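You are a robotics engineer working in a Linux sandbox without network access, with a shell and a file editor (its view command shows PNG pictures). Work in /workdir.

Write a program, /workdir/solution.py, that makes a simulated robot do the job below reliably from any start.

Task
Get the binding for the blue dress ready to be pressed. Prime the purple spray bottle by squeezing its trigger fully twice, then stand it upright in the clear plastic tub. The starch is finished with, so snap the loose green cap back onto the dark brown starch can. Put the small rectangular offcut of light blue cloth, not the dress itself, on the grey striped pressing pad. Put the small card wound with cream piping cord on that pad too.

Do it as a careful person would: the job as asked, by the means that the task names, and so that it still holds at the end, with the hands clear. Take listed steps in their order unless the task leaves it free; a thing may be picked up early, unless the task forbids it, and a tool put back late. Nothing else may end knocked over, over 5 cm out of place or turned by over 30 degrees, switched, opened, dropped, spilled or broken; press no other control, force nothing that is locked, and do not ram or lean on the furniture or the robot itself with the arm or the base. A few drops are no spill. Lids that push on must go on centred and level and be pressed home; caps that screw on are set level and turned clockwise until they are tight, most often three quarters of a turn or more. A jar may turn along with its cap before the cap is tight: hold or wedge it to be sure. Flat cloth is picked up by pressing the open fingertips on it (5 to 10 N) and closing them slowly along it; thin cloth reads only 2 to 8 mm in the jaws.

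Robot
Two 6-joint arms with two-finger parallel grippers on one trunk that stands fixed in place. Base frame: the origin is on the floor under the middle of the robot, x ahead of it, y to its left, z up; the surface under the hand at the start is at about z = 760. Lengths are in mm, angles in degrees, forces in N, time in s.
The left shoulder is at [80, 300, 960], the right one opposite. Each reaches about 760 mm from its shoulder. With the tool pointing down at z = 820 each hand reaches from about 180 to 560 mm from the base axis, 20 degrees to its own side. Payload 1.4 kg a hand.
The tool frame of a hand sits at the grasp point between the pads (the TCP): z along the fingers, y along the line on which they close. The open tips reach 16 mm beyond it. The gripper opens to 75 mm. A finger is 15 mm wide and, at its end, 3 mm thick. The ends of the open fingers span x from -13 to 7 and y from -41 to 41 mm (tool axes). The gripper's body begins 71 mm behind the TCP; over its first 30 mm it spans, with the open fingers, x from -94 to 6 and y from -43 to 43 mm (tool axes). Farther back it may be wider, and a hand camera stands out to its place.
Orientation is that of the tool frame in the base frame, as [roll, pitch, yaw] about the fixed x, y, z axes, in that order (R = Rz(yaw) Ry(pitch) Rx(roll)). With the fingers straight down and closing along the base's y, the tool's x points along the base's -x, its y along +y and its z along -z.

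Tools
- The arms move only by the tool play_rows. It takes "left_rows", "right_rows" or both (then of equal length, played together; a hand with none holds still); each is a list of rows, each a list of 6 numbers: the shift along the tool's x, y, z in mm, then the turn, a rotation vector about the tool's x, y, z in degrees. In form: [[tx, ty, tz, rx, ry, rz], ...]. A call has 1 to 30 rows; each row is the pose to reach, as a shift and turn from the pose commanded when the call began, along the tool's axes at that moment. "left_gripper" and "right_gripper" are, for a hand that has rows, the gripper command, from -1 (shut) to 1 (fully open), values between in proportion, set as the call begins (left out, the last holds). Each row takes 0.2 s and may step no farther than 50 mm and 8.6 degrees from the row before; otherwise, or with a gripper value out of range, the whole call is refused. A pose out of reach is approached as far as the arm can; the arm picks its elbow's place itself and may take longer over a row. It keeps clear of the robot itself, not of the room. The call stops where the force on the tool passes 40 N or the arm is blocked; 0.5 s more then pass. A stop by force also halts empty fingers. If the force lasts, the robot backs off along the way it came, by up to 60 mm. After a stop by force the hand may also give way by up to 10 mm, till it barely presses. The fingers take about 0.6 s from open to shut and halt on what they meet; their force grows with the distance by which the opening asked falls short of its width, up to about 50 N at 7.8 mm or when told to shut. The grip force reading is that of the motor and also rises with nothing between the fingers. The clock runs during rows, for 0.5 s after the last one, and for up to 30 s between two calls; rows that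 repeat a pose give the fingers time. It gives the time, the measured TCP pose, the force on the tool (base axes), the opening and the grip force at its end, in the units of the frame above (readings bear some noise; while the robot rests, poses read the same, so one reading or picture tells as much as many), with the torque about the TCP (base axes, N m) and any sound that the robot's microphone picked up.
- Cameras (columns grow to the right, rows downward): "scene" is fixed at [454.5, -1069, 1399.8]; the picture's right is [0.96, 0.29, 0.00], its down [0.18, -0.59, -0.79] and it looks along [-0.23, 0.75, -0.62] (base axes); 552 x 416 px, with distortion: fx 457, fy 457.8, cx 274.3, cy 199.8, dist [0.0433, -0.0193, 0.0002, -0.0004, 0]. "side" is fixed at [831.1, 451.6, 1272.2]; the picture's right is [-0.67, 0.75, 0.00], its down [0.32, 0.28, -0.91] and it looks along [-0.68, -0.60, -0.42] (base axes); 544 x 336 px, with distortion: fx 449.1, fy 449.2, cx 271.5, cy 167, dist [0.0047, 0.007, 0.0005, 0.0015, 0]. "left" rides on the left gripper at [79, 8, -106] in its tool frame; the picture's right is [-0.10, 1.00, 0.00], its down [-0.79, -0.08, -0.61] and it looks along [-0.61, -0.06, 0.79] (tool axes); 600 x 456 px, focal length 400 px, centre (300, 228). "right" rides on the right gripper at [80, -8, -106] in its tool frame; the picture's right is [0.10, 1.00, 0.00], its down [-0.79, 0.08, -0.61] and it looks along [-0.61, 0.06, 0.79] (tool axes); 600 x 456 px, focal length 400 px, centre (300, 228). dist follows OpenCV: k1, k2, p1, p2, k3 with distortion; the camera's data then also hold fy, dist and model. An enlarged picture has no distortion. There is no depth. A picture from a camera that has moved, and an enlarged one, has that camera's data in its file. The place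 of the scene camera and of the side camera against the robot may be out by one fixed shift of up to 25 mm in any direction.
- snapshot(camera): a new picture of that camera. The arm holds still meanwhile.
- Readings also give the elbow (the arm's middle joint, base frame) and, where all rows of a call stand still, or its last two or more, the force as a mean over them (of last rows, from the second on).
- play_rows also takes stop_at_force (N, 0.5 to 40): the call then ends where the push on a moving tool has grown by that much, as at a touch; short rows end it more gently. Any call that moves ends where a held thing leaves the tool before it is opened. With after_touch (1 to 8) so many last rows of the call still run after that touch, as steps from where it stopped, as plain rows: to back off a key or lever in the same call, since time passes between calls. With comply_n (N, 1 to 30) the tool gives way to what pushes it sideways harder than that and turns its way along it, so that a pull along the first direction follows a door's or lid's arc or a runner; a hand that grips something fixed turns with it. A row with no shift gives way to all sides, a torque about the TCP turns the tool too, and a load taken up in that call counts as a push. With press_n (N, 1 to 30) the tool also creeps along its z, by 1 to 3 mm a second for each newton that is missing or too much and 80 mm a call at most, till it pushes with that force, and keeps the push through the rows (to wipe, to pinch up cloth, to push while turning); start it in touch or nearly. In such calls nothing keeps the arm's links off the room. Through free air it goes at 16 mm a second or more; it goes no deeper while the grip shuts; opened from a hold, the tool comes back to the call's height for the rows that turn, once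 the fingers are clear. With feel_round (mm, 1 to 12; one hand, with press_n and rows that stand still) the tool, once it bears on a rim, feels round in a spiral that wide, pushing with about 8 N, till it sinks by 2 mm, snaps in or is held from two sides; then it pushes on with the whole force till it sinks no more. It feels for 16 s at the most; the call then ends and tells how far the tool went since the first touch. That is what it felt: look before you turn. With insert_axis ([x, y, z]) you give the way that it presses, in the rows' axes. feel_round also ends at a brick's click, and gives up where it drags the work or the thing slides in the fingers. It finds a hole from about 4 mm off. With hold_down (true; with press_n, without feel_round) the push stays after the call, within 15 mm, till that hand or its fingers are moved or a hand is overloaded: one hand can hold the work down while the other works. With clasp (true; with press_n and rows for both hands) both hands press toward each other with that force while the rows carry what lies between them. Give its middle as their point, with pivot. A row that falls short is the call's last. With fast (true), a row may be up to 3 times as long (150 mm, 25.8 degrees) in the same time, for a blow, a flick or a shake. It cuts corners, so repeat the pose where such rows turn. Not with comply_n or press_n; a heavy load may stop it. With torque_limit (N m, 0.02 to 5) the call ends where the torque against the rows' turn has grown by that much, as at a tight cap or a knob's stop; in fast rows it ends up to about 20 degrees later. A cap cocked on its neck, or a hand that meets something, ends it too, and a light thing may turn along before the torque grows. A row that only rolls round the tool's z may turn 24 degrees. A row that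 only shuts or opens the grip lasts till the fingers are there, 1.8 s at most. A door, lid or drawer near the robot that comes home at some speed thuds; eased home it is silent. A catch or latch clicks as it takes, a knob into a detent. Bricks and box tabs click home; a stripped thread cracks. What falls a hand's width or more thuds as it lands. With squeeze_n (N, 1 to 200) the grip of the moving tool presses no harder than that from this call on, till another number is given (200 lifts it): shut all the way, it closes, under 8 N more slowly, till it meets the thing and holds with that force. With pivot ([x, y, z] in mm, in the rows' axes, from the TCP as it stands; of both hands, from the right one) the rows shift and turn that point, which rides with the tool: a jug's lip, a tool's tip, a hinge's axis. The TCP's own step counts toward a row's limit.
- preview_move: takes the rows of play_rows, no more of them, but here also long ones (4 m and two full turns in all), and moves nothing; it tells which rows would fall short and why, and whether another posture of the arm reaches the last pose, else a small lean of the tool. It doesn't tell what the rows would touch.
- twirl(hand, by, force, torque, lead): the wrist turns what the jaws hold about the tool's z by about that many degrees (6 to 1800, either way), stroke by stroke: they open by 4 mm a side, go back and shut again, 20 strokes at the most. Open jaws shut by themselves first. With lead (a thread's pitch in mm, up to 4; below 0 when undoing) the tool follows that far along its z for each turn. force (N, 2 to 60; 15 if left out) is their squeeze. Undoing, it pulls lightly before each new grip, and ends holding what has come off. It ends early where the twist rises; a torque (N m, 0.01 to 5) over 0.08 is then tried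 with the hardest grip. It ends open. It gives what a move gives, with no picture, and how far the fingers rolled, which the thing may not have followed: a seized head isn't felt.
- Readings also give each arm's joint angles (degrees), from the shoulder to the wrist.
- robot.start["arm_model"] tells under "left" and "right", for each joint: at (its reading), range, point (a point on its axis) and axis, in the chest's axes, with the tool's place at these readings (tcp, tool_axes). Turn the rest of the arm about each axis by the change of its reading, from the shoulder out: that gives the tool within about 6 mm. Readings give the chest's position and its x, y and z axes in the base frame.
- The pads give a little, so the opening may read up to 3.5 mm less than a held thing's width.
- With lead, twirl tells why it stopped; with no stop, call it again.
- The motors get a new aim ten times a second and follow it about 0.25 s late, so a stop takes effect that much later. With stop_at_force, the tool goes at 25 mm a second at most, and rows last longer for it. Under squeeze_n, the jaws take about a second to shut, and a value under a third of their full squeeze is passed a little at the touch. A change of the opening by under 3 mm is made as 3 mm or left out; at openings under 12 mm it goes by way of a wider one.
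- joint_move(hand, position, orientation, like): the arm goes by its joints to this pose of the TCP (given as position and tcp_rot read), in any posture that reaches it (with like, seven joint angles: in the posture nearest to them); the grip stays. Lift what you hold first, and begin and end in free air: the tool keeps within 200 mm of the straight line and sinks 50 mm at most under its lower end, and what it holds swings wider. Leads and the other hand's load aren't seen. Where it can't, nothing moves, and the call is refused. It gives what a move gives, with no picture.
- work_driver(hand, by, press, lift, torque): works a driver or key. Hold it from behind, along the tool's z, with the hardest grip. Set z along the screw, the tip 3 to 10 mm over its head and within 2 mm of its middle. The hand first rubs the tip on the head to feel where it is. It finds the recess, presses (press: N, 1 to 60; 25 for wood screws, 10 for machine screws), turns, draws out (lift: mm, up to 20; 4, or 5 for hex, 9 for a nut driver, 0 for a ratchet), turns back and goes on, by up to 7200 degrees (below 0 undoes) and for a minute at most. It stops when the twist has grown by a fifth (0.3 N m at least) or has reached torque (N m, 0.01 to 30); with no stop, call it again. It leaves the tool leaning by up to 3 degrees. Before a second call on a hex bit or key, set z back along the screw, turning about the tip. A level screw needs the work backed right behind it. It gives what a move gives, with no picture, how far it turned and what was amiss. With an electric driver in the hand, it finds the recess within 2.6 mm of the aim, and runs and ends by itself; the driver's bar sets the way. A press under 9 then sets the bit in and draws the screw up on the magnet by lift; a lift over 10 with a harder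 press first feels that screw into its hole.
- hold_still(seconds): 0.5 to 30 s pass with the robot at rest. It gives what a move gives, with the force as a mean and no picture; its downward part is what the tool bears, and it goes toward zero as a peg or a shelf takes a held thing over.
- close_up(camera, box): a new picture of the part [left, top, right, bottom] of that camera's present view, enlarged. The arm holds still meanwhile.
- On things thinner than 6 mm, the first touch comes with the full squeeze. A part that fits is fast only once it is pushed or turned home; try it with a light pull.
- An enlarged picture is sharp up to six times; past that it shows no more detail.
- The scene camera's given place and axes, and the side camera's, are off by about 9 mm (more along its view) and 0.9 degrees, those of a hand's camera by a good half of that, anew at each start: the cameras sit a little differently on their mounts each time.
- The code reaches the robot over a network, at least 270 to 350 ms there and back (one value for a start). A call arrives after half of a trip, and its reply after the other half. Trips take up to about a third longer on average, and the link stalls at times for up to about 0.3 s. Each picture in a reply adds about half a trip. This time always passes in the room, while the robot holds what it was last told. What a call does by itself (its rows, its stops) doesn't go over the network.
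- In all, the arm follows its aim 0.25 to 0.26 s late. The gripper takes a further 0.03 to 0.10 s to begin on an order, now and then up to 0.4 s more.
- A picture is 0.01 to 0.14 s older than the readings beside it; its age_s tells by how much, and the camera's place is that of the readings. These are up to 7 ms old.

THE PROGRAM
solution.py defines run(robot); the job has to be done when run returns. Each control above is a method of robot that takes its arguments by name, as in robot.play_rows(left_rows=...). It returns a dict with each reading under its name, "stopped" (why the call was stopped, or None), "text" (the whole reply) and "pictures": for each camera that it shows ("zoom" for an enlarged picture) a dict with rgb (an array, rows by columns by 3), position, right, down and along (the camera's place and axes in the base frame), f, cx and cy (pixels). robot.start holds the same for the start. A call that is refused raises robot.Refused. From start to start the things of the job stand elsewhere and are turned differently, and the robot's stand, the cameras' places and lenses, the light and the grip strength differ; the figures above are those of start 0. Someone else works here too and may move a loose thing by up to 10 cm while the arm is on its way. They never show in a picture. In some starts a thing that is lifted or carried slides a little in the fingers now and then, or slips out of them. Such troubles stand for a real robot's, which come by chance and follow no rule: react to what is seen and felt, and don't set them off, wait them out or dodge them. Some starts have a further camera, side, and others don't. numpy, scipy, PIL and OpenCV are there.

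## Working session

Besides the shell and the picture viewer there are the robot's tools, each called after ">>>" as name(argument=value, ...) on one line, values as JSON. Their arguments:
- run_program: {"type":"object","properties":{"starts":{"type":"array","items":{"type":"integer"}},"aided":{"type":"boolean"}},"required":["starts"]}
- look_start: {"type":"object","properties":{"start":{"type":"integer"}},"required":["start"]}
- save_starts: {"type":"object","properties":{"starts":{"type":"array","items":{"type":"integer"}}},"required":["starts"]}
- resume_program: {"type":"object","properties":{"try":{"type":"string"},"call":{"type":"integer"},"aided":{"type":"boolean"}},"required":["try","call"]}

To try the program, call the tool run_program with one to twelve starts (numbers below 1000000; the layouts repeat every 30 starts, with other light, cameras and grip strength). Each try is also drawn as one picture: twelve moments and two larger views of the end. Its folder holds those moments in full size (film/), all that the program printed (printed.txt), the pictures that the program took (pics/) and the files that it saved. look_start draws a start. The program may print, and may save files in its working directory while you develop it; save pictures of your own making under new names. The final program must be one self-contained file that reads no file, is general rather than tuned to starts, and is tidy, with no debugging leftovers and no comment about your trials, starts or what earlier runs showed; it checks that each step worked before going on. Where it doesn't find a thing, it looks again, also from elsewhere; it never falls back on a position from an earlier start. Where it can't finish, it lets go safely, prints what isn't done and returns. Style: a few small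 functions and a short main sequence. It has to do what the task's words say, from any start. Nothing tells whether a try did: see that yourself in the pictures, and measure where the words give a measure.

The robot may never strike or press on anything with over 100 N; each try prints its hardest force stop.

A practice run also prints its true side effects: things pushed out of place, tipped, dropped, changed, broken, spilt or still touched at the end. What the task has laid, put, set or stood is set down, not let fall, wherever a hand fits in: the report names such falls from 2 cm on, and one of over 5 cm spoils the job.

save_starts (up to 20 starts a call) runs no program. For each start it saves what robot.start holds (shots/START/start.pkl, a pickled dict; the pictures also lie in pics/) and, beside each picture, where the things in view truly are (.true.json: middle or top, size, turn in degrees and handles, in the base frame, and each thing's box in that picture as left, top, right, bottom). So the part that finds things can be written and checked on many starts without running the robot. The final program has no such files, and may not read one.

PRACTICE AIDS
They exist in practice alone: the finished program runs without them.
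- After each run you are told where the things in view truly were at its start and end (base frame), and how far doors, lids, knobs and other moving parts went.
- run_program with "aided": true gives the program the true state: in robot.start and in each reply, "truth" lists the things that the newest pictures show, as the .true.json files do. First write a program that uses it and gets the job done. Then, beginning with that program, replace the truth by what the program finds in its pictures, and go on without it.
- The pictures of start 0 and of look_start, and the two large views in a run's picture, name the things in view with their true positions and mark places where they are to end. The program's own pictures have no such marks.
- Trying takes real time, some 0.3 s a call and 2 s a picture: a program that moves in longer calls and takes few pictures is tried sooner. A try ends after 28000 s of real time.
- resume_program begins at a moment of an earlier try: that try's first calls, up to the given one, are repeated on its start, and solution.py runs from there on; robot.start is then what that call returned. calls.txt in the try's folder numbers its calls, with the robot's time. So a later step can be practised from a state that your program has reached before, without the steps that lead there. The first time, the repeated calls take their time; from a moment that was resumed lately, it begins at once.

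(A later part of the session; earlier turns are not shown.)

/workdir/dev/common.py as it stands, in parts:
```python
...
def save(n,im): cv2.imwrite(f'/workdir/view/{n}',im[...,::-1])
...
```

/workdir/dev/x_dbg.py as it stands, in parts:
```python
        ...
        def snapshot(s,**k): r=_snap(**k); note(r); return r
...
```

```bash
cd /workdir; cat dev/src/90_bottle.py dev/src/80_handle.py
```

```text
# ---------------------------------------------------------------- the spray bottle

TRIGGER_TRAVEL = 13.0
HEAD_GRASPS = [Grasp(shift(0, 0, 181) @ pointing(yaw, tilt), 55, 24, 40, (tilt / 35) ** 2)
               for yaw in (0, 180) for tilt in range(-60, 71, 10)]
# One finger on the trigger and one behind the collar, their straight edges just below the head's tail.
TRIGGER_GRASPS = [Grasp(shift(-15.5, 0, height) @ pointing(yaw, tilt) @ shift(-7), 74, 52, 30, cost)
                  for yaw in (90, -90) for tilt, height, cost in [(-75, 152.5, 0), (-65, 151.5, 0.5), (-57, 150, 2)]]


def out_from_under(tool):
    """The pose with the fingers drawn out from under the bottle's head without lifting it."""
    return shift(*apply(turn("z", heading(tool[:, 2])), (-34, 0, -4))) @ tool


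def plan_squeeze(room, pose):
    """The arm and the grasp for the trigger of a bottle in this pose, and their cost."""
    def cost(arm, grasp):
        tool = pose @ grasp.tool
        cramped = arm.reach(tool, spare=10) is None
        going_in = strain(room, arm, tool, grasp.opening, ["bottle"])
        going_out = strain(room, arm, out_from_under(tool), grasp.opening, ["bottle"], standoff=STANDOFF / 2)
        return grasp.cost + 10 * cramped + going_in + (going_out - LEAST_STRAIN) / 8

    plans = [(arm, grasp, cost(arm, grasp)) for arm in room.arms for grasp in TRIGGER_GRASPS]
    return min(plans, key=lambda plan: plan[2])


def plan_turn(room):
    """How to set the bottle down nearby, turned so that a hand gets at its trigger."""
    here, tub = place(room.poses["bottle"]), place(room.poses["tub"])

    def cost(pose):
        exact = plan_squeeze(room, pose)[2]
        askew = (min(exact + 12, plan_squeeze(room, pose @ turn("z", error))[2]) for error in (-4, 4))
        return exact if math.isinf(exact) else (exact + max(askew)) / 2 + length(place(pose) - here) / 20

    def has_room(pose):
        return room.gap_round("bottle", pose) > min(25, 3 + length(place(pose) - here))

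    towards_tub = [here + share * (tub - here) for share in (0, 0.15, 0.3)]
    for points in (towards_tub, map(place, free_places(room, "bottle", here, (50, 100)))):
        poses = filter(has_room, [shift(*point) @ turn("z", yaw) for point in points for yaw in range(0, 360, 15)])
        with contextlib.suppress(Blocked):
            return plan_move(room, "bottle", HEAD_GRASPS, [(pose, cost(pose)) for pose in poses], 20)
    raise Blocked("no hand can turn the bottle")


def turn_bottle(room):
    arm, grasp, goal = pick_up(room, "bottle", lambda: plan_turn(room))
    carry(room, arm, shift(z=18) @ goal)
    set_down(room, arm, goal, grasp.opening)
    if glance(room, arm, "bottle") is None:
        locate(room, "bottle")


def prime_bottle(room):
    def planner():
        if plan_squeeze(room, room.poses["bottle"])[2] > 16:
            turn_bottle(room)
        plan = plan_squeeze(room, room.poses["bottle"])
        if math.isinf(plan[2]):
            raise Trouble("no hand gets at the trigger")
        return plan

    arm, grasp, _ = reach_for(room, "bottle", planner)
    while room.squeezes < 2:
        arm.listen()
        full = abs(arm.set_grip(0, grasp.squeeze) - grasp.width) < 1.5 or "click" in arm.listen()
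        room.squeezes += full
        arm.set_grip(grasp.opening, 20)
        room.poses["bottle"] = room.poses["bottle"] @ shift(-TRIGGER_TRAVEL / 2)
        seen = glance(room, arm, "bottle")
        if not full or seen is None or arm.reach(seen @ grasp.tool, spare=0) is None:
            break
        arm.settle(seen @ grasp.tool)
    arm.slide(out_from_under(arm.tool), 40)
    let_go(room, arm, grasp.opening, STANDOFF / 2)
    if room.squeezes < 2:
        raise Trouble("the trigger did not go all the way")


def stow_bottle(room):
    def planner():
        goals = [(room.poses["tub"] @ shift(z=TUB_FLOOR) @ turn("z", yaw), abs(wrap(yaw, 180)) / 20)
                 for yaw in range(0, 360, 15)]
        return plan_move(room, "bottle", HEAD_GRASPS, goals, 90)

    locate(room, "tub")
    arm, grasp, goal = pick_up(room, "bottle", planner)
    set_down(room, arm, hover(room, arm, "tub", goal, 84 * UP), grasp.opening)


# ---------------------------------------------------------------- taking, carrying and setting down

STANDOFF = 65.0
LEAST_STRAIN = 7.4
# The tool's pose in the thing's frame, the opening to come in with, the thing's width there, the squeeze, a cost.
Grasp = namedtuple("Grasp", "tool opening width squeeze cost")


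def backed_off(tool, by=STANDOFF):
    return tool @ shift(z=-by)


def strain(room, arm, tool, opening, ignore, lift=0.0, standoff=STANDOFF):
    """The cost of reaching in to this pose: low where the joints and the hand have room, else infinite."""
    path = arm.reach_all([backed_off(tool, standoff), backed_off(tool, standoff / 2), tool, shift(z=lift) @ tool])
    if path is None:
        return math.inf
    gap = min(room.clearance(arm, joints, opening, (*ignore, "table"), parked=True) for joints in path)
    spare = min(freedom(joints) for joints in path)
    return math.inf if gap < 5 else 150 / min(gap, 30) + 60 / min(spare, 25)


def plan_move(room, name, grasps, goals, lift, onto=()):
    """The arm, the grasp and the goal with which the thing is moved most easily. Goals are (pose, cost)."""
    start = room.poses[name]
    options = [(grasp.cost + strain(room, arm, start @ grasp.tool, grasp.opening, [name], lift), arm, grasp)
               for arm in room.arms for grasp in grasps]
    least, plan = math.inf, None
    for cost, arm, grasp in sorted(options, key=lambda option: option[0]):
        for goal, extra in goals:
            if cost + extra + LEAST_STRAIN < least and (joints := arm.reach(goal @ grasp.tool)) is not None:
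                total = (cost + extra + (np.abs(joints - arm.reach(start @ grasp.tool)).max() / 80) ** 2
                         + strain(room, arm, goal @ grasp.tool, grasp.opening, [name, *onto], lift))
                if total < least and (not lift or carrying_route(
                        room, arm, name, inverse(grasp.tool), start, shift(z=lift) @ goal, 60)):
                    least, plan = total, (arm, grasp, goal)
    if plan is None:
        raise Blocked(f"no hand can move the {name} from where it is")
    return plan


def reach_for(room, name, planner):
    """Bring an open hand round the thing, looking on the way whether it is still there. Gives the plan."""
    strictness = 1.0
    for _ in range(4):
        arm, grasp, goal = planner()
        room.park(room.other(arm))
        room.travel(arm, arm.reach(backed_off(room.poses[name] @ grasp.tool)))
        arm.set_grip(grasp.opening)
        if (seen := glance(room, arm, name, strictness=strictness)) is not None:
            tool = seen @ grasp.tool
            arm.slide(backed_off(tool, 45))
            if arm.slide(tool, 35) and (seen := glance(room, arm, name, strictness=strictness)) is not None:
                arm.settle(seen @ grasp.tool)
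                miss = apply(inverse(seen @ grasp.tool), place(arm.tool))
                return arm, grasp._replace(tool=grasp.tool @ shift(miss[0], 0, miss[2])), goal
            arm.slide(backed_off(tool))
        before = place(room.poses[name])
        locate(room, name)
        # A thing that has not moved after all may lean a little or lie in poor light.
        strictness = 0.7 * strictness if length(place(room.poses[name]) - before) < 10 else 1.0
    raise Trouble(f"the hand did not get round the {name}")


def let_go(room, arm, opening, standoff=STANDOFF):
    """Open the fingers and draw the hand back."""
    if arm.lift:
        arm.press(0)
    if arm.load in SHAPES:
        room.poses[arm.load] = upright(arm.tool @ arm.hold)
    arm.load = None
    arm.set_grip(opening)
    for by in (standoff, standoff / 2):
        if arm.reach(backed_off(arm.tool, by), spare=0) is not None:
            return arm.slide(backed_off(arm.tool, by), 60)


def pick_up(room, name, planner):
    """Close a hand on the thing. Gives the plan."""
    arm, grasp, goal = reach_for(room, name, planner)
    if abs(arm.set_grip(0, grasp.squeeze) - grasp.width) > 6:
        let_go(room, arm, grasp.opening)
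        raise Trouble(f"the fingers missed the {name}")
    arm.load, arm.grasp, arm.hold, arm.held_at = name, grasp, inverse(grasp.tool), arm.opening
    arm.origin = room.poses[name]
    arm.lift, arm.bearing = WEIGHTS[name], apply(arm.hold, (0, 0, OUTLINES[name].high[2] / 3))
    return arm, grasp, goal


def check_hold(room, arm, view=None):
    """Make sure that the load is still in the fingers and, given a view, see how far it has slid in them."""
    name = arm.load
    if arm.emptied:
        room.poses[name] = grounded(room.poses, arm.tool @ arm.hold)
        arm.load, arm.lift = None, 0.0
        room.fallen.add(name)
        raise Trouble(f"the {name} slipped out of the fingers")
    if view and name != "card":
        taken = arm.tool @ inverse(arm.grasp.tool)
        fits = [fit(name, shift(z=-sunk) @ taken, [view], {}, HELD, (8, 5, 3)) for sunk in range(0, 31, 6)]
        pose, share = best(fits)
        if share > min(0.27, 0.1 + 2 * fits[0].share):
            arm.hold = inverse(arm.tool) @ pose
    room.poses[name] = arm.tool @ arm.hold


def carrying_route(room, arm, name, hold, start, goal, tries):
    """A low and clear path in joint angles that takes a held thing from start to goal, or None."""
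    twist = to_row(inverse(start) @ goal)[3:]

    def gap(pose, joints):
        return min(room.gap_round(name, pose), room.gap_round(name, shift(z=-SAG_ROOM[name]) @ pose),
                   room.clearance(arm, joints, OUTLINES[name].high[1] * 2, [name, "table"], parked=True))

    def detour(daring):
        """Three poses on the way, and how far each rises above the start."""
        far_round = length(twist) > 110 and room.random.uniform() < 0.5
        around = twist * (1 - 360 / length(twist)) if far_round else twist
        aside = room.random.normal(0, 150 * daring, (3, 3)).clip(-120, 120) * (1, 1, 0) * (room.random.uniform() < 0.6)
        tops = [shift(*share * (place(goal) - place(start)) + offset) @ start @ from_row(np.r_[0, 0, 0, share * around])
                for share, offset in zip((0, 0.5, 1), aside * [[0.3], [1], [0.3]])]
        return tops, 200 * daring * np.array([room.random.uniform(), 1, room.random.uniform()])

    def path_over(tops, rises, margin):
        tops = [shift(z=max(0, start[2, 3] + 18 + rise - top[2, 3])) @ top for top, rise in zip(tops, rises)]
        stops = [start, shift(z=18) @ start, *tops, goal]
        poses = [pose for a, b in zip(stops, stops[1:]) for pose in between(a, b)]
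        path = arm.reach_all([pose @ inverse(hold) for pose in poses], spare=1)
        needs = [min(margin, *(least + 0.1 * length(place(pose) - end) for end, least in ends)) for pose in poses]
        clear = path and all(gap(poses[k], path[k]) >= needs[k] for k in room.random.permutation(len(path)))
        return path if clear else None

    ends = [(pose, arm.reach(pose @ inverse(hold), spare=0)) for pose in (start, goal)]
    if any(joints is None for _, joints in ends):
        return None
    ends = [(place(pose), gap(pose, joints) - 2) for pose, joints in ends]
    for daring in np.linspace(0, 1, tries):
        tops, rises = detour(daring)
        if path := path_over(tops, rises, 16 - 11 * daring):
            lower = (path_over(tops, rises.clip(0, limit), 16) for limit in np.arange(20, rises.max(), 15))
            return next(filter(None, lower), path)
    return None


def carry(room, arm, goal):
    """Take the load to this pose and see how it sits in the fingers there."""
    room.park(room.other(arm))
    path = carrying_route(room, arm, arm.load, arm.hold, arm.tool @ arm.hold, goal, 600)
    if path is None:
        raise Trouble(f"there is no clear way for the {arm.load}")
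    if not arm.follow(path, 90):
        check_hold(room, arm)
        raise Trouble(f"the arm was stopped while it carried the {arm.load}")
    arm.resync()
    check_hold(room, arm, View(room, arm))


def hover(room, arm, target, goal, offset):
    """Carry the load to that offset from its goal on the target, which may have been moved. Gives the goal."""
    for _ in range(3):
        on_target = inverse(room.poses[target]) @ goal
        carry(room, arm, shift(*offset) @ goal)
        if glance(room, arm, target) is None:
            locate(room, target)
            room.park(room.other(arm))
        before, goal = goal, room.poses[target] @ on_target
        if length(place(goal) - place(before)) < 20:
            return goal
    raise Trouble(f"the {target} does not stay in its place")


def set_down(room, arm, goal, opening):
    """Lower the load from straight above until it stands in this pose, and let go."""
    name = arm.load
    above = shift(z=max(8.0, room.poses[name][2, 3] - goal[2, 3])) @ goal @ inverse(arm.hold)
    arm.slide(above, 40)
    arm.settle(above, 2, place(arm.hold))
    check_hold(room, arm, View(room, arm))
    arm.slide(shift(z=-4) @ goal @ inverse(arm.hold), 40)
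    check_hold(room, arm)
    if apply(room.poses[name], OUTLINES[name].points)[:, 2].min() > goal[2, 3] + SAG_ROOM[name] + 12:
        arm.slide(above, 40)
        raise Trouble(f"the {name} came down on something else")
    let_go(room, arm, opening)
    room.poses[name] = grounded(room.poses, room.poses[name])
    room.fallen.discard(name)


def free_places(room, name, around, distances):
    """Upright poses for the thing on bare table at these distances from a place, clear of the edge and the crossbar."""
    for distance, angle in itertools.product(distances, range(0, 360, 30)):
        x, y, _ = around + apply(turn("z", angle), (distance, 0, 0))
        pose = shift(x, y, TABLE) @ turn("z", heading(room.poses[name][:, 0]))
        if x > CROSSBAR.high[0] and apply(inverse(room.desk), place(pose))[0] > 0 and room.gap_round(name, pose) > 12:
            yield pose


def plan_push(room, name, grasps):
    """The arm, the shut fingers' pose and the goal for a push that makes room for a grasp."""
    start = room.poses[name]

    def ease(goal):
        return sum((grasp.cost + strain(room, arm, goal @ grasp.tool, grasp.opening, [name], 40)) ** -2.0
                   for arm in room.arms for grasp in grasps[::5])

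    goals = [goal for goal in free_places(room, name, place(start), (50, 80))
             if min(room.gap_round(name, pose) for pose in between(start, goal)) >= min(4, room.gap_round(name, start))]
    for goal in sorted(goals, key=ease, reverse=True):
        behind = shift(*place(start)) @ turn("z", heading(place(goal) - place(start)))
        back = apply(inverse(behind) @ start, SKINS[name][:, :3])[:, 0].min()
        tips = inverse(start) @ behind @ shift(back - 13)
        ways = itertools.product((9, PAD_HEIGHT + 6), range(0, 360, 30), (-20, 0, 20, 40), range(-40, 41, 20))
        pushes = [Grasp(tips @ shift(z=z) @ pointing(yaw, tilt, roll) @ ON_TIPS, 0, 0, 0, z / 2 + (roll / 20) ** 2)
                  for z, yaw, tilt, roll in ways]
        pushes = [push for push in pushes if SHAPES[name][0].gap(moved(push.tool, hand_spheres(0))) > 3]
        with contextlib.suppress(Blocked):
            return plan_move(room, name, pushes, [(shift(*15 * behind[:3, 0]) @ goal, 0)], 0)
    raise Blocked(f"no hand can move the {name} from where it is")


def push_clear(room, name, grasps):
    """Push a low thing into the open with the fingertips."""
    arm, push, goal = reach_for(room, name, lambda: plan_push(room, name, grasps))
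    start = room.poses[name]
    for pose in (start, goal, between(goal, start, 10)[0]):
        arm.slide(shift(z=-4) @ pose @ push.tool, 40)
    let_go(room, arm, 0)
    room.poses[name] = goal
    locate(room, name)


def fetch(room, name, grasps, goals, lift, onto):
    """Pick up a low thing, first pushing it into the open if no hand fits round it. goals gives them when called."""
    def planner():
        return plan_move(room, name, grasps, goals(), lift, [onto])

    try:
        return pick_up(room, name, planner)
    except Blocked:
        push_clear(room, name, grasps)
        return pick_up(room, name, planner)
```

```bash
cd /workdir; sed -n 1,60p runs/038_start272/calls.txt | tr '\n' ';'; python - <<'E'
from PIL import Image, ImageDraw
import glob
fs=sorted(glob.glob('runs/038_start272/pics/*.png'))
fs=[f for f in fs if 50<=int(f.split('/')[-1].split('_')[0])<=119]
print(fs)
W=4
im=Image.new('RGB',(W*450,((len(fs)+W-1)//W)*342))
for i,f in enumerate(fs):
    a=Image.open(f).resize((450,342)); ImageDraw.Draw(a).text((5,5),f.split('/')[-1],fill='yellow'); im.paste(a,((i%W)*450,(i//W)*342))
im.save('/tmp/m272.png')
E
```

```text
1 1.1 s joint_move;2 3.8 s play_rows;3 4.8 s joint_move;4 7.3 s play_rows;5 7.7 s snapshot;6 13.6 s play_rows;7 17.3 s play_rows;8 17.6 s snapshot;9 21.5 s play_rows;10 21.8 s snapshot;11 25.7 s play_rows;12 26.1 s snapshot;13 29.4 s play_rows;14 29.8 s snapshot;15 34.3 s play_rows;16 34.7 s snapshot;17 40.8 s play_rows;18 43.5 s play_rows;19 47.0 s play_rows;20 47.3 s snapshot;21 51.1 s play_rows;22 51.5 s snapshot;23 55.7 s play_rows;24 56.0 s snapshot;25 58.4 s play_rows;26 58.7 s snapshot;27 62.3 s play_rows;28 62.6 s snapshot;29 65.4 s play_rows;30 65.7 s snapshot;31 92.1 s play_rows;32 94.1 s play_rows;33 94.4 s snapshot;34 96.3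 s play_rows;35 99.0 s play_rows;36 99.3 s snapshot;37 101.0 s play_rows;38 102.4 s play_rows;39 105.1 s play_rows;40 110.7 s play_rows;41 111.0 s snapshot;42 113.1 s play_rows;43 114.3 s play_rows;44 115.5 s play_rows;45 116.8 s play_rows;46 118.1 s play_rows;47 119.3 s play_rows;48 119.7 s snapshot;49 121.8 s play_rows;50 123.2 s play_rows;51 124.7 s play_rows;52 127.2 s play_rows;53 127.5 s snapshot;54 132.9 s play_rows;55 138.0 s play_rows;56 140.5 s play_rows;57 140.8 s snapshot;58 142.9 s play_rows;59 145.6 s play_rows;60 145.9 s snapshot;['runs/038_start272/pics/054_right.png', 'runs/038_start272/pics/062_right.png', 'runs/038_start272/pics/068_right.png', 'runs/038_start272/pics/074_left.png', 'runs/038_start272/pics/077_left.png', 'runs/038_start272/pics/085_left.png', 'runs/038_start272/pics/092_left.png', 'runs/038_start272/pics/102_left.png', 'runs/038_start272/pics/105_left.png', 'runs/038_start272/pics/109_left.png', 'runs/038_start272/pics/111_left.png', 'runs/038_start272/pics/114_left.png', 'runs/038_start272/pics/119_right.png']
```

View /tmp/m272.png

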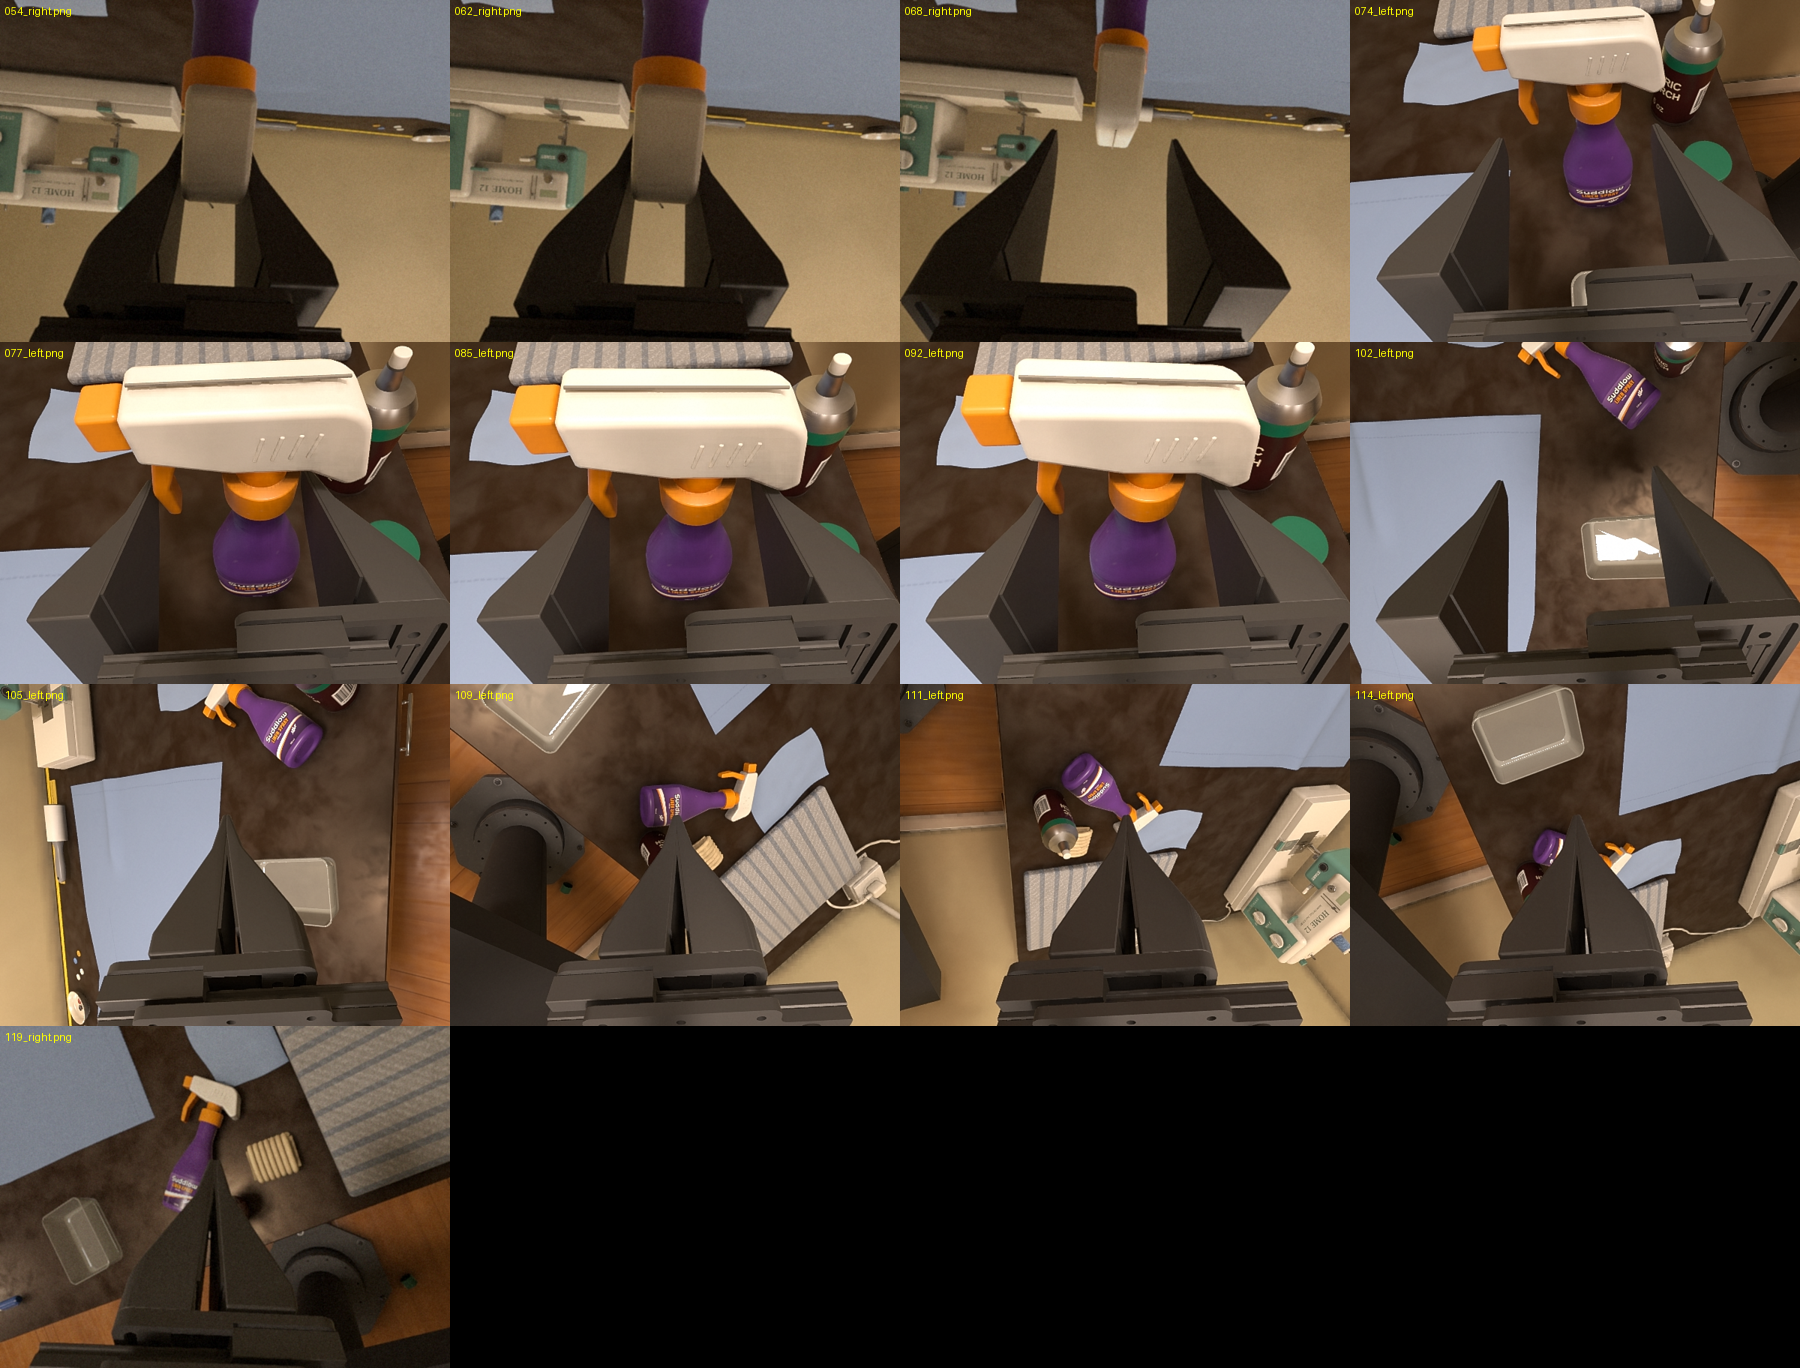

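```bash
cd /workdir; cat > solution.py <<'E'
def run(robot):
    s = robot.start
    print({k: s[k] for k in s if k.startswith("left_") or k in ("stopped", "clock")})
    print(s["text"][:600])
    for c in ("side", "scene", "left"):
        robot.snapshot(camera=c)
E
cat dev/src/40_arm.py dev/src/50_plan.py
```

```text
# ---------------------------------------------------------------- moving an arm

class Arm:
    """One arm. Joint angles are those that the motors read; poses are where the hand truly is."""

    def __init__(self, robot, name):
        self.robot, self.name = robot, name
        self.side = 1 if name == "left" else -1
        self.base = np.array([60.0, 300.0 * self.side, 960.0])
        self.footing, self.offsets, self.slack = np.eye(4), np.zeros(6), np.zeros(6)
        at, m = robot.start["arm_model"][name]["at"], -self.side
        self.motors = np.array([m * at[0], at[1], at[3] - 90, at[4] - 90, m * (at[5] - 90), m * at[6]])
        self.sounds = ""
        self.take_in(robot.start)
        self.command = self.read_pose(self.motors)
        self.command_known = False
        self.given_mount = inverse(self.command) @ camera_pose(robot.start["pictures"][name])
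        self.mount, self.cast = self.given_mount, np.float32([-0.05, 0.1, 5.1])
        self.load, self.grasp, self.hold, self.origin, self.held_at = None, None, None, None, 0.0
        self.lift, self.bearing = 0.0, np.zeros(3)  # the upward force that the hand exerts, and where on the tool
        self.bulks = {}

    def reading(self, what):
        return np.array(self.reply[f"{self.name}_{what}"], float)

    def read_pose(self, joints):
        return link_frames(self.base, joints)[-1]

    def frames(self, joints):
        return self.footing @ link_frames(self.base, joints + self.offsets + sag(joints))

    def take_in(self, reply):
        """Note a reply's readings, and on which side of its backlash each joint now stands."""
        self.reply, before = reply, self.motors
        pose = shift(*self.reading("position"))
        pose[:3, :3] = Rotation.from_euler("xyz", self.reading("tcp_rot"), degrees=True).as_matrix()
        self.motors = solve_joints(self.base, pose, stretch=True)
        self.slack = np.clip(self.slack + before - self.motors, -BACKLASH, BACKLASH)
        self.joints = self.motors + self.slack
        self.sounds += reply.get("heard") or ""
        return not reply.get("stopped")

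    @property
    def tool(self):
        return self.frames(self.joints)[-1]

    @property
    def opening(self):
        return float(self.reading("grip_width"))

    @property
    def emptied(self):
        """Whether the load has left the fingers."""
        return self.opening < self.held_at / 2 or "left the tool" in (self.reply["stopped"] or "")

    def listen(self):
        """What was heard during this arm's moves since this was last asked."""
        sounds, self.sounds = self.sounds, ""
        return sounds

    def reach(self, tool, spare=3.0):
        """The joint angles for this pose, or None if it leaves a joint less than spare to its end."""
        joints = solve_joints(self.base, inverse(self.footing) @ tool)
        if joints is None:
            return None
        joints = joints - self.offsets - sag(joints - self.offsets)
        return joints if freedom(joints) >= spare else None

    def reach_all(self, tools, spare=3.0):
        path = []
        for tool in tools:
            path.append(self.reach(tool, spare))
            if path[-1] is None or np.abs(path[-1] - path[max(0, len(path) - 2)]).max() > 45:
                return None
        return path

    def body(self, joints, opening):
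        """Spheres that fill the hand, the wrist, and the links up to the wrist."""
        f = self.frames(joints)
        shoulder, elbow, wrist = (place(frame) for frame in f[1:4])
        links = np.vstack([spheres([self.base - 45 * UP, shoulder], 48),
                           spheres(np.linspace(shoulder, elbow, 7), 38),
                           spheres(np.linspace(apply(f[2], (0, 0, 50)), apply(f[2], (195, 0, 60)), 6), 38)])
        motors = spheres([wrist, apply(f[3], (68, 0, -70))], 44)
        return moved(f[-1], hand_spheres(opening)), motors, links

    def bulk(self, parked):
        """A few spheres that cover the whole arm, parked or as it stands."""
        key = "parked" if parked else self.reply["clock"]
        if key not in self.bulks:
            hand, motors, links = self.body(PARKED if parked else self.joints, FULL_OPENING)
            tips = hand[[0, len(FINGER_SPHERES)]] + (0, 0, 0, 20)
            self.bulks[key] = np.vstack([hand[hand[:, 3] > 9], tips, motors, links])
        return self.bulks[key]

    def aim(self, joints):
        """The pose to command so that the soft joints exert the hand's force at these angles."""
        frames = self.frames(joints)
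        point = apply(frames[-1], self.bearing)
        levers = [sign * frame[:3, "xyz".index(axis)] @ np.cross(point - place(frame), UP)
                  for frame, axis, sign in zip(frames, JOINT_AXES, JOINT_SIGNS)]
        bent = joints + self.lift * np.array(levers) / STIFFNESS
        return self.read_pose(bent.clip(JOINT_LOW + 0.5, JOINT_HIGH - 0.5))

    def play(self, poses, **options):
        """Command these poses, one a row and more where a step is too long; False if stopped."""
        poses = [pose for a, b in zip([self.command] + poses, poses) for pose in between(a, b, 48, 8.2)]
        return all(self.call(poses[k:k + 30], options) for k in range(0, len(poses), 30))

    def call(self, commands, options):
        rows = [to_row(inverse(self.command) @ pose).round(3).tolist() for pose in commands]
        if not self.take_in(self.robot.play_rows(**{f"{self.name}_rows": rows}, **options)):
            line = [p for a, b in zip([self.command] + commands, commands) for p in between(a, b, 0.5)]
            commands = [min(line, key=lambda pose: length(place(pose) - self.reading("position")))]
            self.command_known = False
        self.command = commands[-1]
        return not self.reply["stopped"]

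    def resync(self):
        """In free air, command the present pose outright, so that rows start from a known one."""
        if self.command_known:
            return
        q, m = self.motors, -self.side
        pose = self.read_pose(q)
        try:
            reply = self.robot.joint_move(
                hand=self.name, position=place(pose).tolist(),
                orientation=Rotation.from_matrix(pose[:3, :3]).as_euler("xyz", degrees=True).tolist(),
                like=[float(a) for a in (m * q[0], q[1], 0, q[2] + 90, q[3] + 90, m * q[4] + 90, m * q[5])])
            self.command, self.command_known = pose, self.take_in(reply)
        except self.robot.Refused:
            pass

    def follow(self, path, speed=200.0, **options):
        """Go through these joint angles, leading each joint by its friction; False if stopped."""
        path = np.array([self.joints] + list(path))
        poses = [self.read_pose(q) for q in path]
        steps = np.array([to_row(inverse(a) @ b) for a, b in zip(poses, poses[1:])])
        way = np.r_[0, np.cumsum(np.maximum(length(steps[:, :3]), 6 * length(steps[:, 3:])) + 1e-6)]
        count = math.ceil(way[-1] / (0.2 * speed)) + 2
        pace = np.minimum(1, np.minimum(np.arange(count) + 1, count - np.arange(count)) / 3)
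        marks = np.r_[0, np.cumsum(pace)] / pace.sum() * way[-1]
        commands = []
        for mark in marks[1:]:
            q, behind = (np.array([np.interp(s, way, angles) for angles in path.T]) for s in (mark, mark - 8))
            commands.append(self.aim(q + FRICTION_LAG * np.tanh((q - behind) / 0.15)))
        return self.play(commands, **options)

    def slide(self, tool, speed=80.0, **options):
        """Go straight to this pose."""
        path = self.reach_all(between(self.tool, tool), spare=-1)
        if path is None:
            raise Trouble("the arm does not reach that far")
        return self.follow(path, speed, **options)

    def settle(self, tool, within=1.5, point=(0, 0, 0)):
        """Nudge the joints through their friction until that point of the tool is in its place."""
        goal, extra = self.reach(tool, spare=-1), np.zeros(6)
        if goal is None:
            raise Trouble("the arm does not reach that far")
        for _ in range(5):
            miss = goal - self.joints
            if length(apply(self.tool, point) - apply(tool, point)) < within and np.abs(miss).max() < 0.8:
                return
            self.play([self.aim(goal + 0.5 * FRICTION_LAG * np.tanh(miss / 0.1) + extra)] * 2)
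            extra += 0.8 * (goal - self.joints)

    def press(self, force, joints=None):
        """Come to press down with this force, staying at these joint angles or else at the present ones."""
        commands = []
        for self.lift in np.linspace(self.lift, -force, 4)[1:]:
            commands.append(self.aim(self.joints if joints is None else joints))
        return self.play(commands)

    def set_grip(self, opening, squeeze=200):
        """Move the fingers and return the opening at which they stop."""
        self.play([self.command] * 2, squeeze_n=squeeze, **{f"{self.name}_gripper": 2 * opening / FULL_OPENING - 1})
        return self.opening


# ---------------------------------------------------------------- keeping clear

class Room:
    """The robot's arms and what it knows of the things around them."""

    def __init__(self, robot):
        self.robot = robot
        self.arms = [Arm(robot, "left"), Arm(robot, "right")]
        self.poses, self.offcut, self.squeezes, self.snapped = {}, None, 0, False
        self.fallen = set()  # things that slipped out of the fingers and have yet to be set down properly
        self.floor = TABLE + 212  # until the things are found, all below this counts as taken
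        self.desk = None  # a frame on the near edge of the work, its x pointing away from the robot
        self.random = np.random.default_rng(0)

    def other(self, arm):
        return self.arms[arm is self.arms[0]]

    def besides(self, name):
        return {thing: pose for thing, pose in self.poses.items() if thing != name}

    def gap_to_things(self, balls, ignore=()):
        gaps = [CROSSBAR.gap(balls)]
        for name, pose in self.poses.items():
            if name not in ignore and OUTLINES[name].gap(local := moved(inverse(pose), balls)) < 40:
                gaps += [part.gap(local) for part in SHAPES[name]]
        return min(gaps)

    def gap_round(self, name, pose):
        """The least distance from a thing in this pose to the others."""
        return self.gap_to_things(moved(pose, SKINS[name]), [name])

    def clearance(self, arm, joints, opening=None, ignore=(), parked=False):
        """The least distance from the arm to the table, the things and the robot itself.

        With parked, the other arm is taken to be out of the way, unless it holds something.
        """
        other = self.other(arm)
        hand, motors, links = arm.body(joints, arm.opening if opening is None else opening)
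        moving = np.vstack([hand, motors, links[5:]])
        lowest = moving[moving[:, 3] > 6] if "table" in ignore else moving
        gaps = [(lowest[:, 2] - lowest[:, 3]).min() - self.floor,
                self.gap_to_things(moving, (arm.load, *ignore)), length(moving[:, :2]).min() - 130,
                sphere_gap(hand[hand[:, 3] < 30], links) + 10, sphere_gap(hand[-2:], motors) + 15]
        return min(*gaps, sphere_gap(moving[moving[:, 3] > 9], other.bulk(parked and not other.load)) - 25)

    def route(self, arm, goal):
        """A clear path in joint angles for the empty hand, or None."""
        start = arm.joints
        ends = [(q, self.clearance(arm, q) - 1) for q in (start, goal)]

        def clear(q):
            return self.clearance(arm, q) >= min(20, *(gap + 0.3 * np.abs(q - end).max() for end, gap in ends))

        def detour():
            shares = np.sort(self.random.uniform(-0.2, 1.2, self.random.integers(1, 3))).clip(0, 1)
            spread = self.random.uniform(0.2, 1.5) * np.array([15, 15, 15, 20, 20, 20])
            rise = self.random.uniform(0, 1) * np.array([0, -25, 0, 10, 0, 0])
            return [np.clip(start + s * (goal - start) + rise + self.random.normal(0, spread),
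                            JOINT_LOW + 4, JOINT_HIGH - 4) for s in shares]

        ways = [np.array([start, *stops, goal]) for stops in [[]] + [detour() for _ in range(600)]]
        for way in sorted(ways, key=lambda way: length(np.diff(way, axis=0) * (2, 2, 2, 1, 1, 0.5)).sum()):
            path = [q for a, b in zip(way, way[1:]) for q in np.linspace(a, b, 2 + int(np.abs(a - b).max() / 2))[1:]]
            if all(clear(path[k]) for k in self.random.permutation(len(path))):
                return path
        return None

    def travel(self, arm, goal):
        """Take the empty hand to these joint angles, sending the other arm aside if it is in the way."""
        arm.resync()
        free = self.clearance(arm, goal) >= min(20, self.clearance(arm, goal, parked=True))
        path = self.route(arm, goal) if free else None
        if path is None and self.park(self.other(arm)):
            path = self.route(arm, goal)
        if path is None:
            raise Trouble("there is no clear way for the arm")
        if not arm.follow(path):
            raise Trouble("the arm was stopped on its way")

    def park(self, arm):
        """Fold an empty arm back in front of its shoulder; False if it stays where it is."""
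        if arm.load or np.abs(arm.joints - PARKED).max() < 4:
            return False
        arm.resync()
        path = self.route(arm, PARKED)
        return path is not None and arm.follow(path)


def lookouts():
    """Many postures with the first joint at zero, and the tool's pose in each, seen from the arm's base."""
    joints = np.random.default_rng(1).uniform([0, -30, -50, -90, -35, -110], [0, 70, 60, -6, 35, 110], (30000, 6))
    joints = joints[np.abs(joints[:, 1:4].sum(1) + 5) < 40]
    tools = np.array([link_frames((0, 0, 0), q)[-1] for q in joints])
    useful = (np.abs(tools[:, 2, 3]) < 140) & (tools[:, 0, 3] > 150)
    return joints[useful], tools[useful]


LOOKOUT_JOINTS, LOOKOUT_TOOLS = lookouts()


def outlook(room, arm, target, distance, wrist=None, unlike=()):
    """Joint angles from which the arm's camera looks down on the target, or None.

    wrist gives the angles wished for its last two joints; unlike lists camera places to keep away from.
    """
    cameras = LOOKOUT_TOOLS @ arm.mount
    high = LOOKOUT_TOOLS[:, 2, 3] + arm.base[2] > room.floor + 36
    choices = []
    for swing in heading(target - arm.base) + np.arange(-60, 61, 6):
        frame = shift(*arm.base) @ turn("z", swing)
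        sight = apply(inverse(frame), target) - cameras[:, :3, 3]
        seen = np.einsum("ni,nij->nj", sight, cameras[:, :3, :3])
        aside = length(seen[:, :2] / np.maximum(seen[:, 2:], 1) - (0, -0.28))
        joints = LOOKOUT_JOINTS + (swing, 0, 0, 0, 0, 0)
        cost = (400 * aside ** 2 + 60 * np.abs(np.log(length(sight) / distance)) + 80 * sight[:, 2] / length(sight)
                + 0.05 * length(joints - arm.joints))
        if wrist is not None:
            cost += 0.5 * length((joints[:, 4:] - wrist) * (1.5, 1))
        for eye in unlike:
            cost += 0.3 * np.maximum(0, 130 - length(apply(frame, cameras[:, :3, 3]) - eye))
        keep = high & (aside < 0.4)
        choices.append(np.c_[cost[keep], joints[keep]])
    choices = np.vstack(choices)
    ranked = choices[np.argsort(choices[:, 0])[:600], 1:]
    return next((q for q in ranked if room.clearance(arm, q, parked=True) >= 22), None)
```

>>> resume_program(try="038_start272", call=77)

```text
start 272: the program ran to its end; ended at 172 s after 3 calls; force stops 0; side effects: linen spray trigger is still touched; picture: runs/039_start272/film.png
truly, at the start (base frame, mm): small spray bottle middle [512.0, 42.0, 861.0], turned -124.0 degrees; small spray bottle trigger middle [529.0, 66.0, 918.0], turned to -0.0 degrees (shut 0.0, open 20.0); notions tub top [460.0, 230.0, 764.0], turned -4.0 degrees; starch can middle [398.0, 1.0, 823.0], turned 113.0 degrees; blue offcut middle [655.0, -104.0, 761.0], its own corners [[568.0, -164.0, 761.0], [735.0, -159.0, 767.0], [741.0, -54.0, 760.0], [574.0, -57.0, 760.0]], 100% lying open; pressing pad top [533.0, -310.0, 781.0], turned 0.0 degrees; card of piping cord middle [447.0, -89.0, 775.0], turned -95.0 degrees; spray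 button middle [398.0, 1.0, 891.0], slid to -0.0 (shut 0.0, open 2.0); starch can cap middle [390.0, 90.0, 777.0], turned -90.0 degrees; notions tub middle [460.0, 230.0, 785.0], turned 0.0 degrees; pressing pad middle [533.0, -310.0, 772.0], turned 0.0 degrees
truly, at the end (base frame, mm): small spray bottle middle [525.0, 116.0, 864.0], turned -179.0 degrees; small spray bottle trigger middle [551.0, 128.0, 922.0], turned to -0.0 degrees (shut 0.0, open 20.0); notions tub top [460.0, 230.0, 764.0], turned -4.0 degrees; starch can middle [398.0, 1.0, 823.0], turned 113.0 degrees; blue offcut middle [655.0, -104.0, 761.0], its own corners [[568.0, -164.0, 761.0], [735.0, -159.0, 767.0], [741.0, -54.0, 760.0], [574.0, -57.0, 760.0]], 100% lying open; pressing pad top [533.0, -310.0, 781.0], turned 0.0 degrees; card of piping cord middle [447.0, -89.0, 775.0], turned -95.0 degrees; notions tub middle [460.0, 230.0, 785.0], turned 0.0 degrees; spray button middle [398.0, 1.0, 891.0], slid to -0.0 (shut 0.0, open 2.0); starch can cap middle [390.0, 90.0, 777.0], turned -90.0 degrees; pressing pad middle [533.0, -310.0, 772.0], turned 0.0 degrees
truly, parts that move: small spray bottle trigger turns from 0 (shut) to 20 (open) degrees: -0 at the start, -0 to 20 on the way, -0 at the end; spray button slides from 0 (shut) to 2 (open) mm: -0 at the start, -0 to -0 on the way, -0 at the end
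{'stopped': None, 'clock': 170.7, 'left_position': [521.8, 132.5, 905.1], 'left_tcp_rot': [-170.6, -66.5, -101.3], 'left_contact_force': [-5.9, -2.6, 1.6], 'left_torque': [-0.02, -0.02, 0.0], 'left_grip_width': 74.4, 'left_grip_force': 0.6, 'left_joint angles': [-0.3, 56.9, 0.0, 70.2, 56.3, 23.2, 82.2], 'left_elbow': [301.0, 300.9, 1104.0]}
clock: 170.7
left_position: [521.8, 132.5, 905.1]
left_tcp_rot: [-170.6, -66.5, -101.3]
left_contact_force: [-5.9, -2.6, 1.6]
left_torque: [-0.02, -0.02, 0.0]
left_grip_width: 74.4
left_grip_force: 0.6
left_joint angles: [-0.3, 56.9, 0.0, 70.2, 56.3, 23.2, 82.2]
left_elbow: [301.0, 300.9, 1104.0]
right_position: [190.2, -300.6, 1055.8]
right_tcp_rot: [-179.7, 28.3, 180.0]
right_contact_force: [0.9, 1.0, 1.1]
right_torque: [-0.03, -0.04, -0.07]
right_grip_width: 54.9
right_grip_force: 0.1
right_joint angles: [0.3, -42.7, 0.0, 114.4, 80.0, 90.5, 0.3]
right_elbow: [-99.1, -300.8, 1154.1]
left joi
```

```bash
cd /workdir; ls runs/039_start272/pics | tail; python - <<'E'
from PIL import Image, ImageDraw
import glob
fs=sorted(glob.glob('runs/039_start272/pics/*.png'))[-3:]
im=Image.new('RGB',(1800,456))
for i,f in enumerate(fs):
    a=Image.open(f); ImageDraw.Draw(a).text((5,5),f.split('/')[-1],fill='yellow'); im.paste(a,(i*600,0))
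im.save('/tmp/m272b.png')
E
```

```text
099_side.json
099_side.png
100_scene.json
100_scene.png
101_left.json
101_left.png
```

View /tmp/m272b.png

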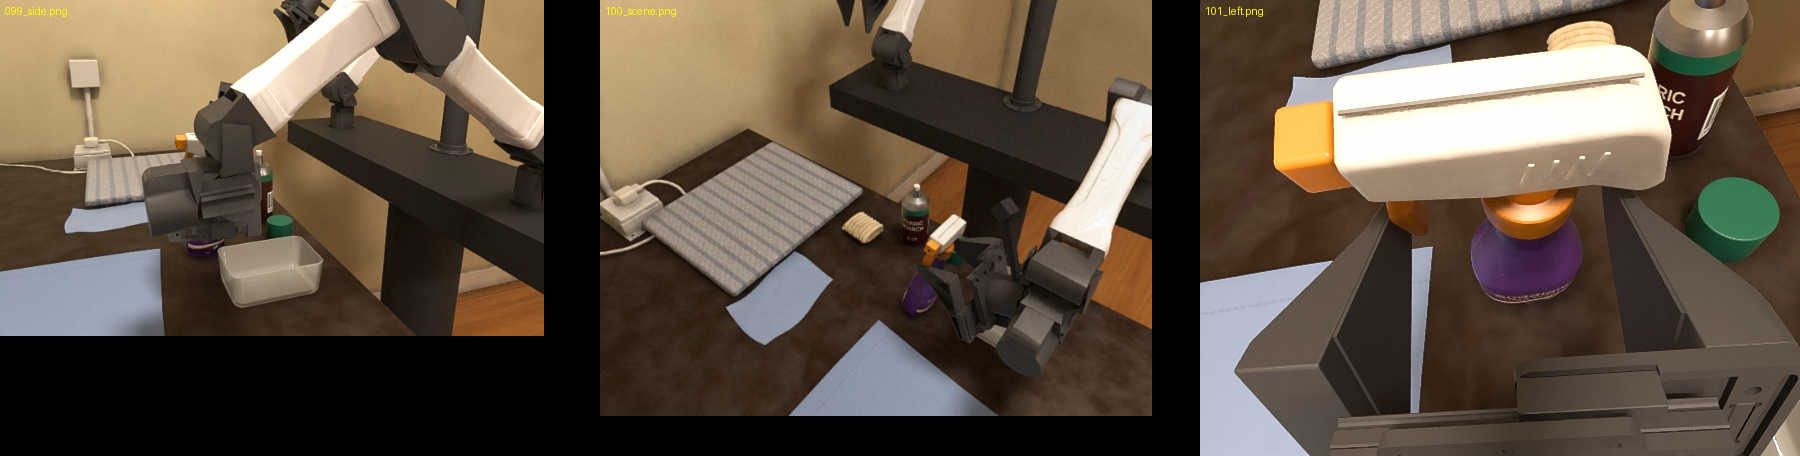

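>>> resume_program(try="038_start272", call=76)

```text
start 272: the program ran to its end; ended at 170 s after 3 calls; force stops 0; side effects: linen spray trigger is still touched; picture: runs/040_start272/film.png
truly, at the start (base frame, mm): small spray bottle middle [512.0, 42.0, 861.0], turned -124.0 degrees; small spray bottle trigger middle [529.0, 66.0, 918.0], turned to -0.0 degrees (shut 0.0, open 20.0); notions tub top [460.0, 230.0, 764.0], turned -4.0 degrees; starch can middle [398.0, 1.0, 823.0], turned 113.0 degrees; blue offcut middle [655.0, -104.0, 761.0], its own corners [[568.0, -164.0, 761.0], [735.0, -159.0, 767.0], [741.0, -54.0, 760.0], [574.0, -57.0, 760.0]], 100% lying open; pressing pad top [533.0, -310.0, 781.0], turned 0.0 degrees; card of piping cord middle [447.0, -89.0, 775.0], turned -95.0 degrees; spray button middle [398.0, 1.0, 891.0], slid to -0.0 (shut 0.0, open 2.0); starch can cap middle [390.0, 90.0, 777.0], turned -90.0 degrees; notions tub middle [460.0, 230.0, 785.0], turned 0.0 degrees; pressing pad middle [533.0, -310.0, 772.0], turned 0.0 degrees
truly, at the end (base frame, mm): small spray bottle middle [524.0, 94.0, 864.0], turned -180.0 degrees; small spray bottle trigger middle [548.0, 93.0, 923.0], turned to -0.0 degrees (shut 0.0, open 20.0); notions tub top [460.0, 230.0, 764.0], turned -4.0 degrees; starch can middle [398.0, 1.0, 823.0], turned 113.0 degrees; blue offcut middle [655.0, -104.0, 761.0], its own corners [[568.0, -164.0, 761.0], [735.0, -159.0, 767.0], [741.0, -54.0, 760.0], [574.0, -57.0, 760.0]], 100% lying open; pressing pad top [533.0, -310.0, 781.0], turned 0.0 degrees; card of piping cord middle [447.0, -89.0, 775.0], turned -95.0 degrees; spray button middle [398.0, 1.0,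 891.0], slid to -0.0 (shut 0.0, open 2.0); starch can cap middle [390.0, 90.0, 777.0], turned -90.0 degrees; notions tub middle [460.0, 230.0, 785.0], turned 0.0 degrees; pressing pad middle [533.0, -310.0, 772.0], turned 0.0 degrees
truly, parts that move: small spray bottle trigger turns from 0 (shut) to 20 (open) degrees: -0 at the start, -0 to 20 on the way, -0 at the end; spray button slides from 0 (shut) to 2 (open) mm: -0 at the start, -0 to -0 on the way, -0 at the end
{'stopped': None, 'clock': 168.5, 'left_position': [519.0, 95.7, 908.7], 'left_tcp_rot': [-171.3, -66.8, -101.1], 'left_contact_force': [3.8, 1.1, -0.2], 'left_torque': [0.04, -0.01, -0.01], 'left_grip_width': 74.6, 'left_grip_force': 0.6, 'left_joint angles': [4.2, 53.7, 0.0, 75.8, 44.5, 23.1, 92.8], 'left_elbow': [292.0, 282.9, 1116.0]}
clock: 168.5
left_position: [519.0, 95.7, 908.7]
left_tcp_rot: [-171.3, -66.8, -101.1]
left_contact_force: [3.8, 1.1, -0.2]
left_torque: [0.04, -0.01, -0.01]
left_grip_width: 74.6
left_grip_force: 0.6
left_joint angles: [4.2, 53.7, 0.0, 75.8, 44.5, 23.1, 92.8]
left_elbow: [292.0, 282.9, 1116.0]
right_position: [190.2, -300.6, 1055.8]
right_tcp_rot: [-179.7, 28.4, 180.0]
right_contact_force: [0.9, 1.0, 1.2]
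right_torque: [-0.03, -0.04, -0.07]
right_grip_width: 54.9
right_grip_force: 0.1
right_joint angles: [0.3, -42.7, 0.0, 114.3, 80.0, 90.5, 0.3]
right_elbow: [-99.1, -300.8, 1154.1]
left joint
```

>>> resume_program(try="038_start272", call=73)

```text
start 272: the program ran to its end; ended at 166 s after 3 calls; force stops 0; side effects: linen spray trigger is still touched; picture: runs/041_start272/film.png
truly, at the start (base frame, mm): small spray bottle middle [512.0, 42.0, 861.0], turned -124.0 degrees; small spray bottle trigger middle [529.0, 66.0, 918.0], turned to -0.0 degrees (shut 0.0, open 20.0); notions tub top [460.0, 230.0, 764.0], turned -4.0 degrees; starch can middle [398.0, 1.0, 823.0], turned 113.0 degrees; blue offcut middle [655.0, -104.0, 761.0], its own corners [[568.0, -164.0, 761.0], [735.0, -159.0, 767.0], [741.0, -54.0, 760.0], [574.0, -57.0, 760.0]], 100% lying open; pressing pad top [533.0, -310.0, 781.0], turned 0.0 degrees; card of piping cord middle [447.0, -89.0, 775.0], turned -95.0 degrees; spray button middle [398.0, 1.0, 891.0], slid to -0.0 (shut 0.0, open 2.0); starch can cap middle [390.0, 90.0, 777.0], turned -90.0 degrees; notions tub middle [460.0, 230.0, 785.0], turned 0.0 degrees; pressing pad middle [533.0, -310.0, 772.0], turned 0.0 degrees
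truly, at the end (base frame, mm): small spray bottle middle [519.0, 95.0, 865.0], turned -179.0 degrees; small spray bottle trigger middle [541.0, 94.0, 925.0], turned to -0.0 degrees (shut 0.0, open 20.0); notions tub top [460.0, 230.0, 764.0], turned -4.0 degrees; starch can middle [398.0, 1.0, 823.0], turned 113.0 degrees; blue offcut middle [655.0, -104.0, 761.0], its own corners [[568.0, -164.0, 761.0], [735.0, -159.0, 767.0], [741.0, -54.0, 760.0], [574.0, -57.0, 760.0]], 100% lying open; pressing pad top [533.0, -310.0, 781.0], turned 0.0 degrees; card of piping cord middle [447.0, -89.0, 775.0], turned -95.0 degrees; spray button middle [398.0, 1.0, 891.0], slid to -0.0 (shut 0.0, open 2.0); starch can cap middle [390.0, 90.0, 777.0], turned -90.0 degrees; notions tub middle [460.0, 230.0, 785.0], turned 0.0 degrees; pressing pad middle [533.0, -310.0, 772.0], turned 0.0 degrees
truly, parts that move: small spray bottle trigger turns from 0 (shut) to 20 (open) degrees: -0 at the start, -0 to 20 on the way, -0 at the end; spray button slides from 0 (shut) to 2 (open) mm: -0 at the start, -0 to -0 on the way, -0 at the end
{'stopped': None, 'clock': 164.2, 'left_position': [512.4, 100.8, 905.3], 'left_tcp_rot': [-178.1, -65.3, -91.7], 'left_contact_force': [0.2, -0.4, -0.9], 'left_torque': [0.03, 0.04, -0.02], 'left_grip_width': 74.4, 'left_grip_force': 0.4, 'left_joint angles': [3.8, 49.7, 0.0, 83.2, 38.2, 25.0, 98.9], 'left_elbow': [280.9, 285.2, 1130.9]}
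taken
```

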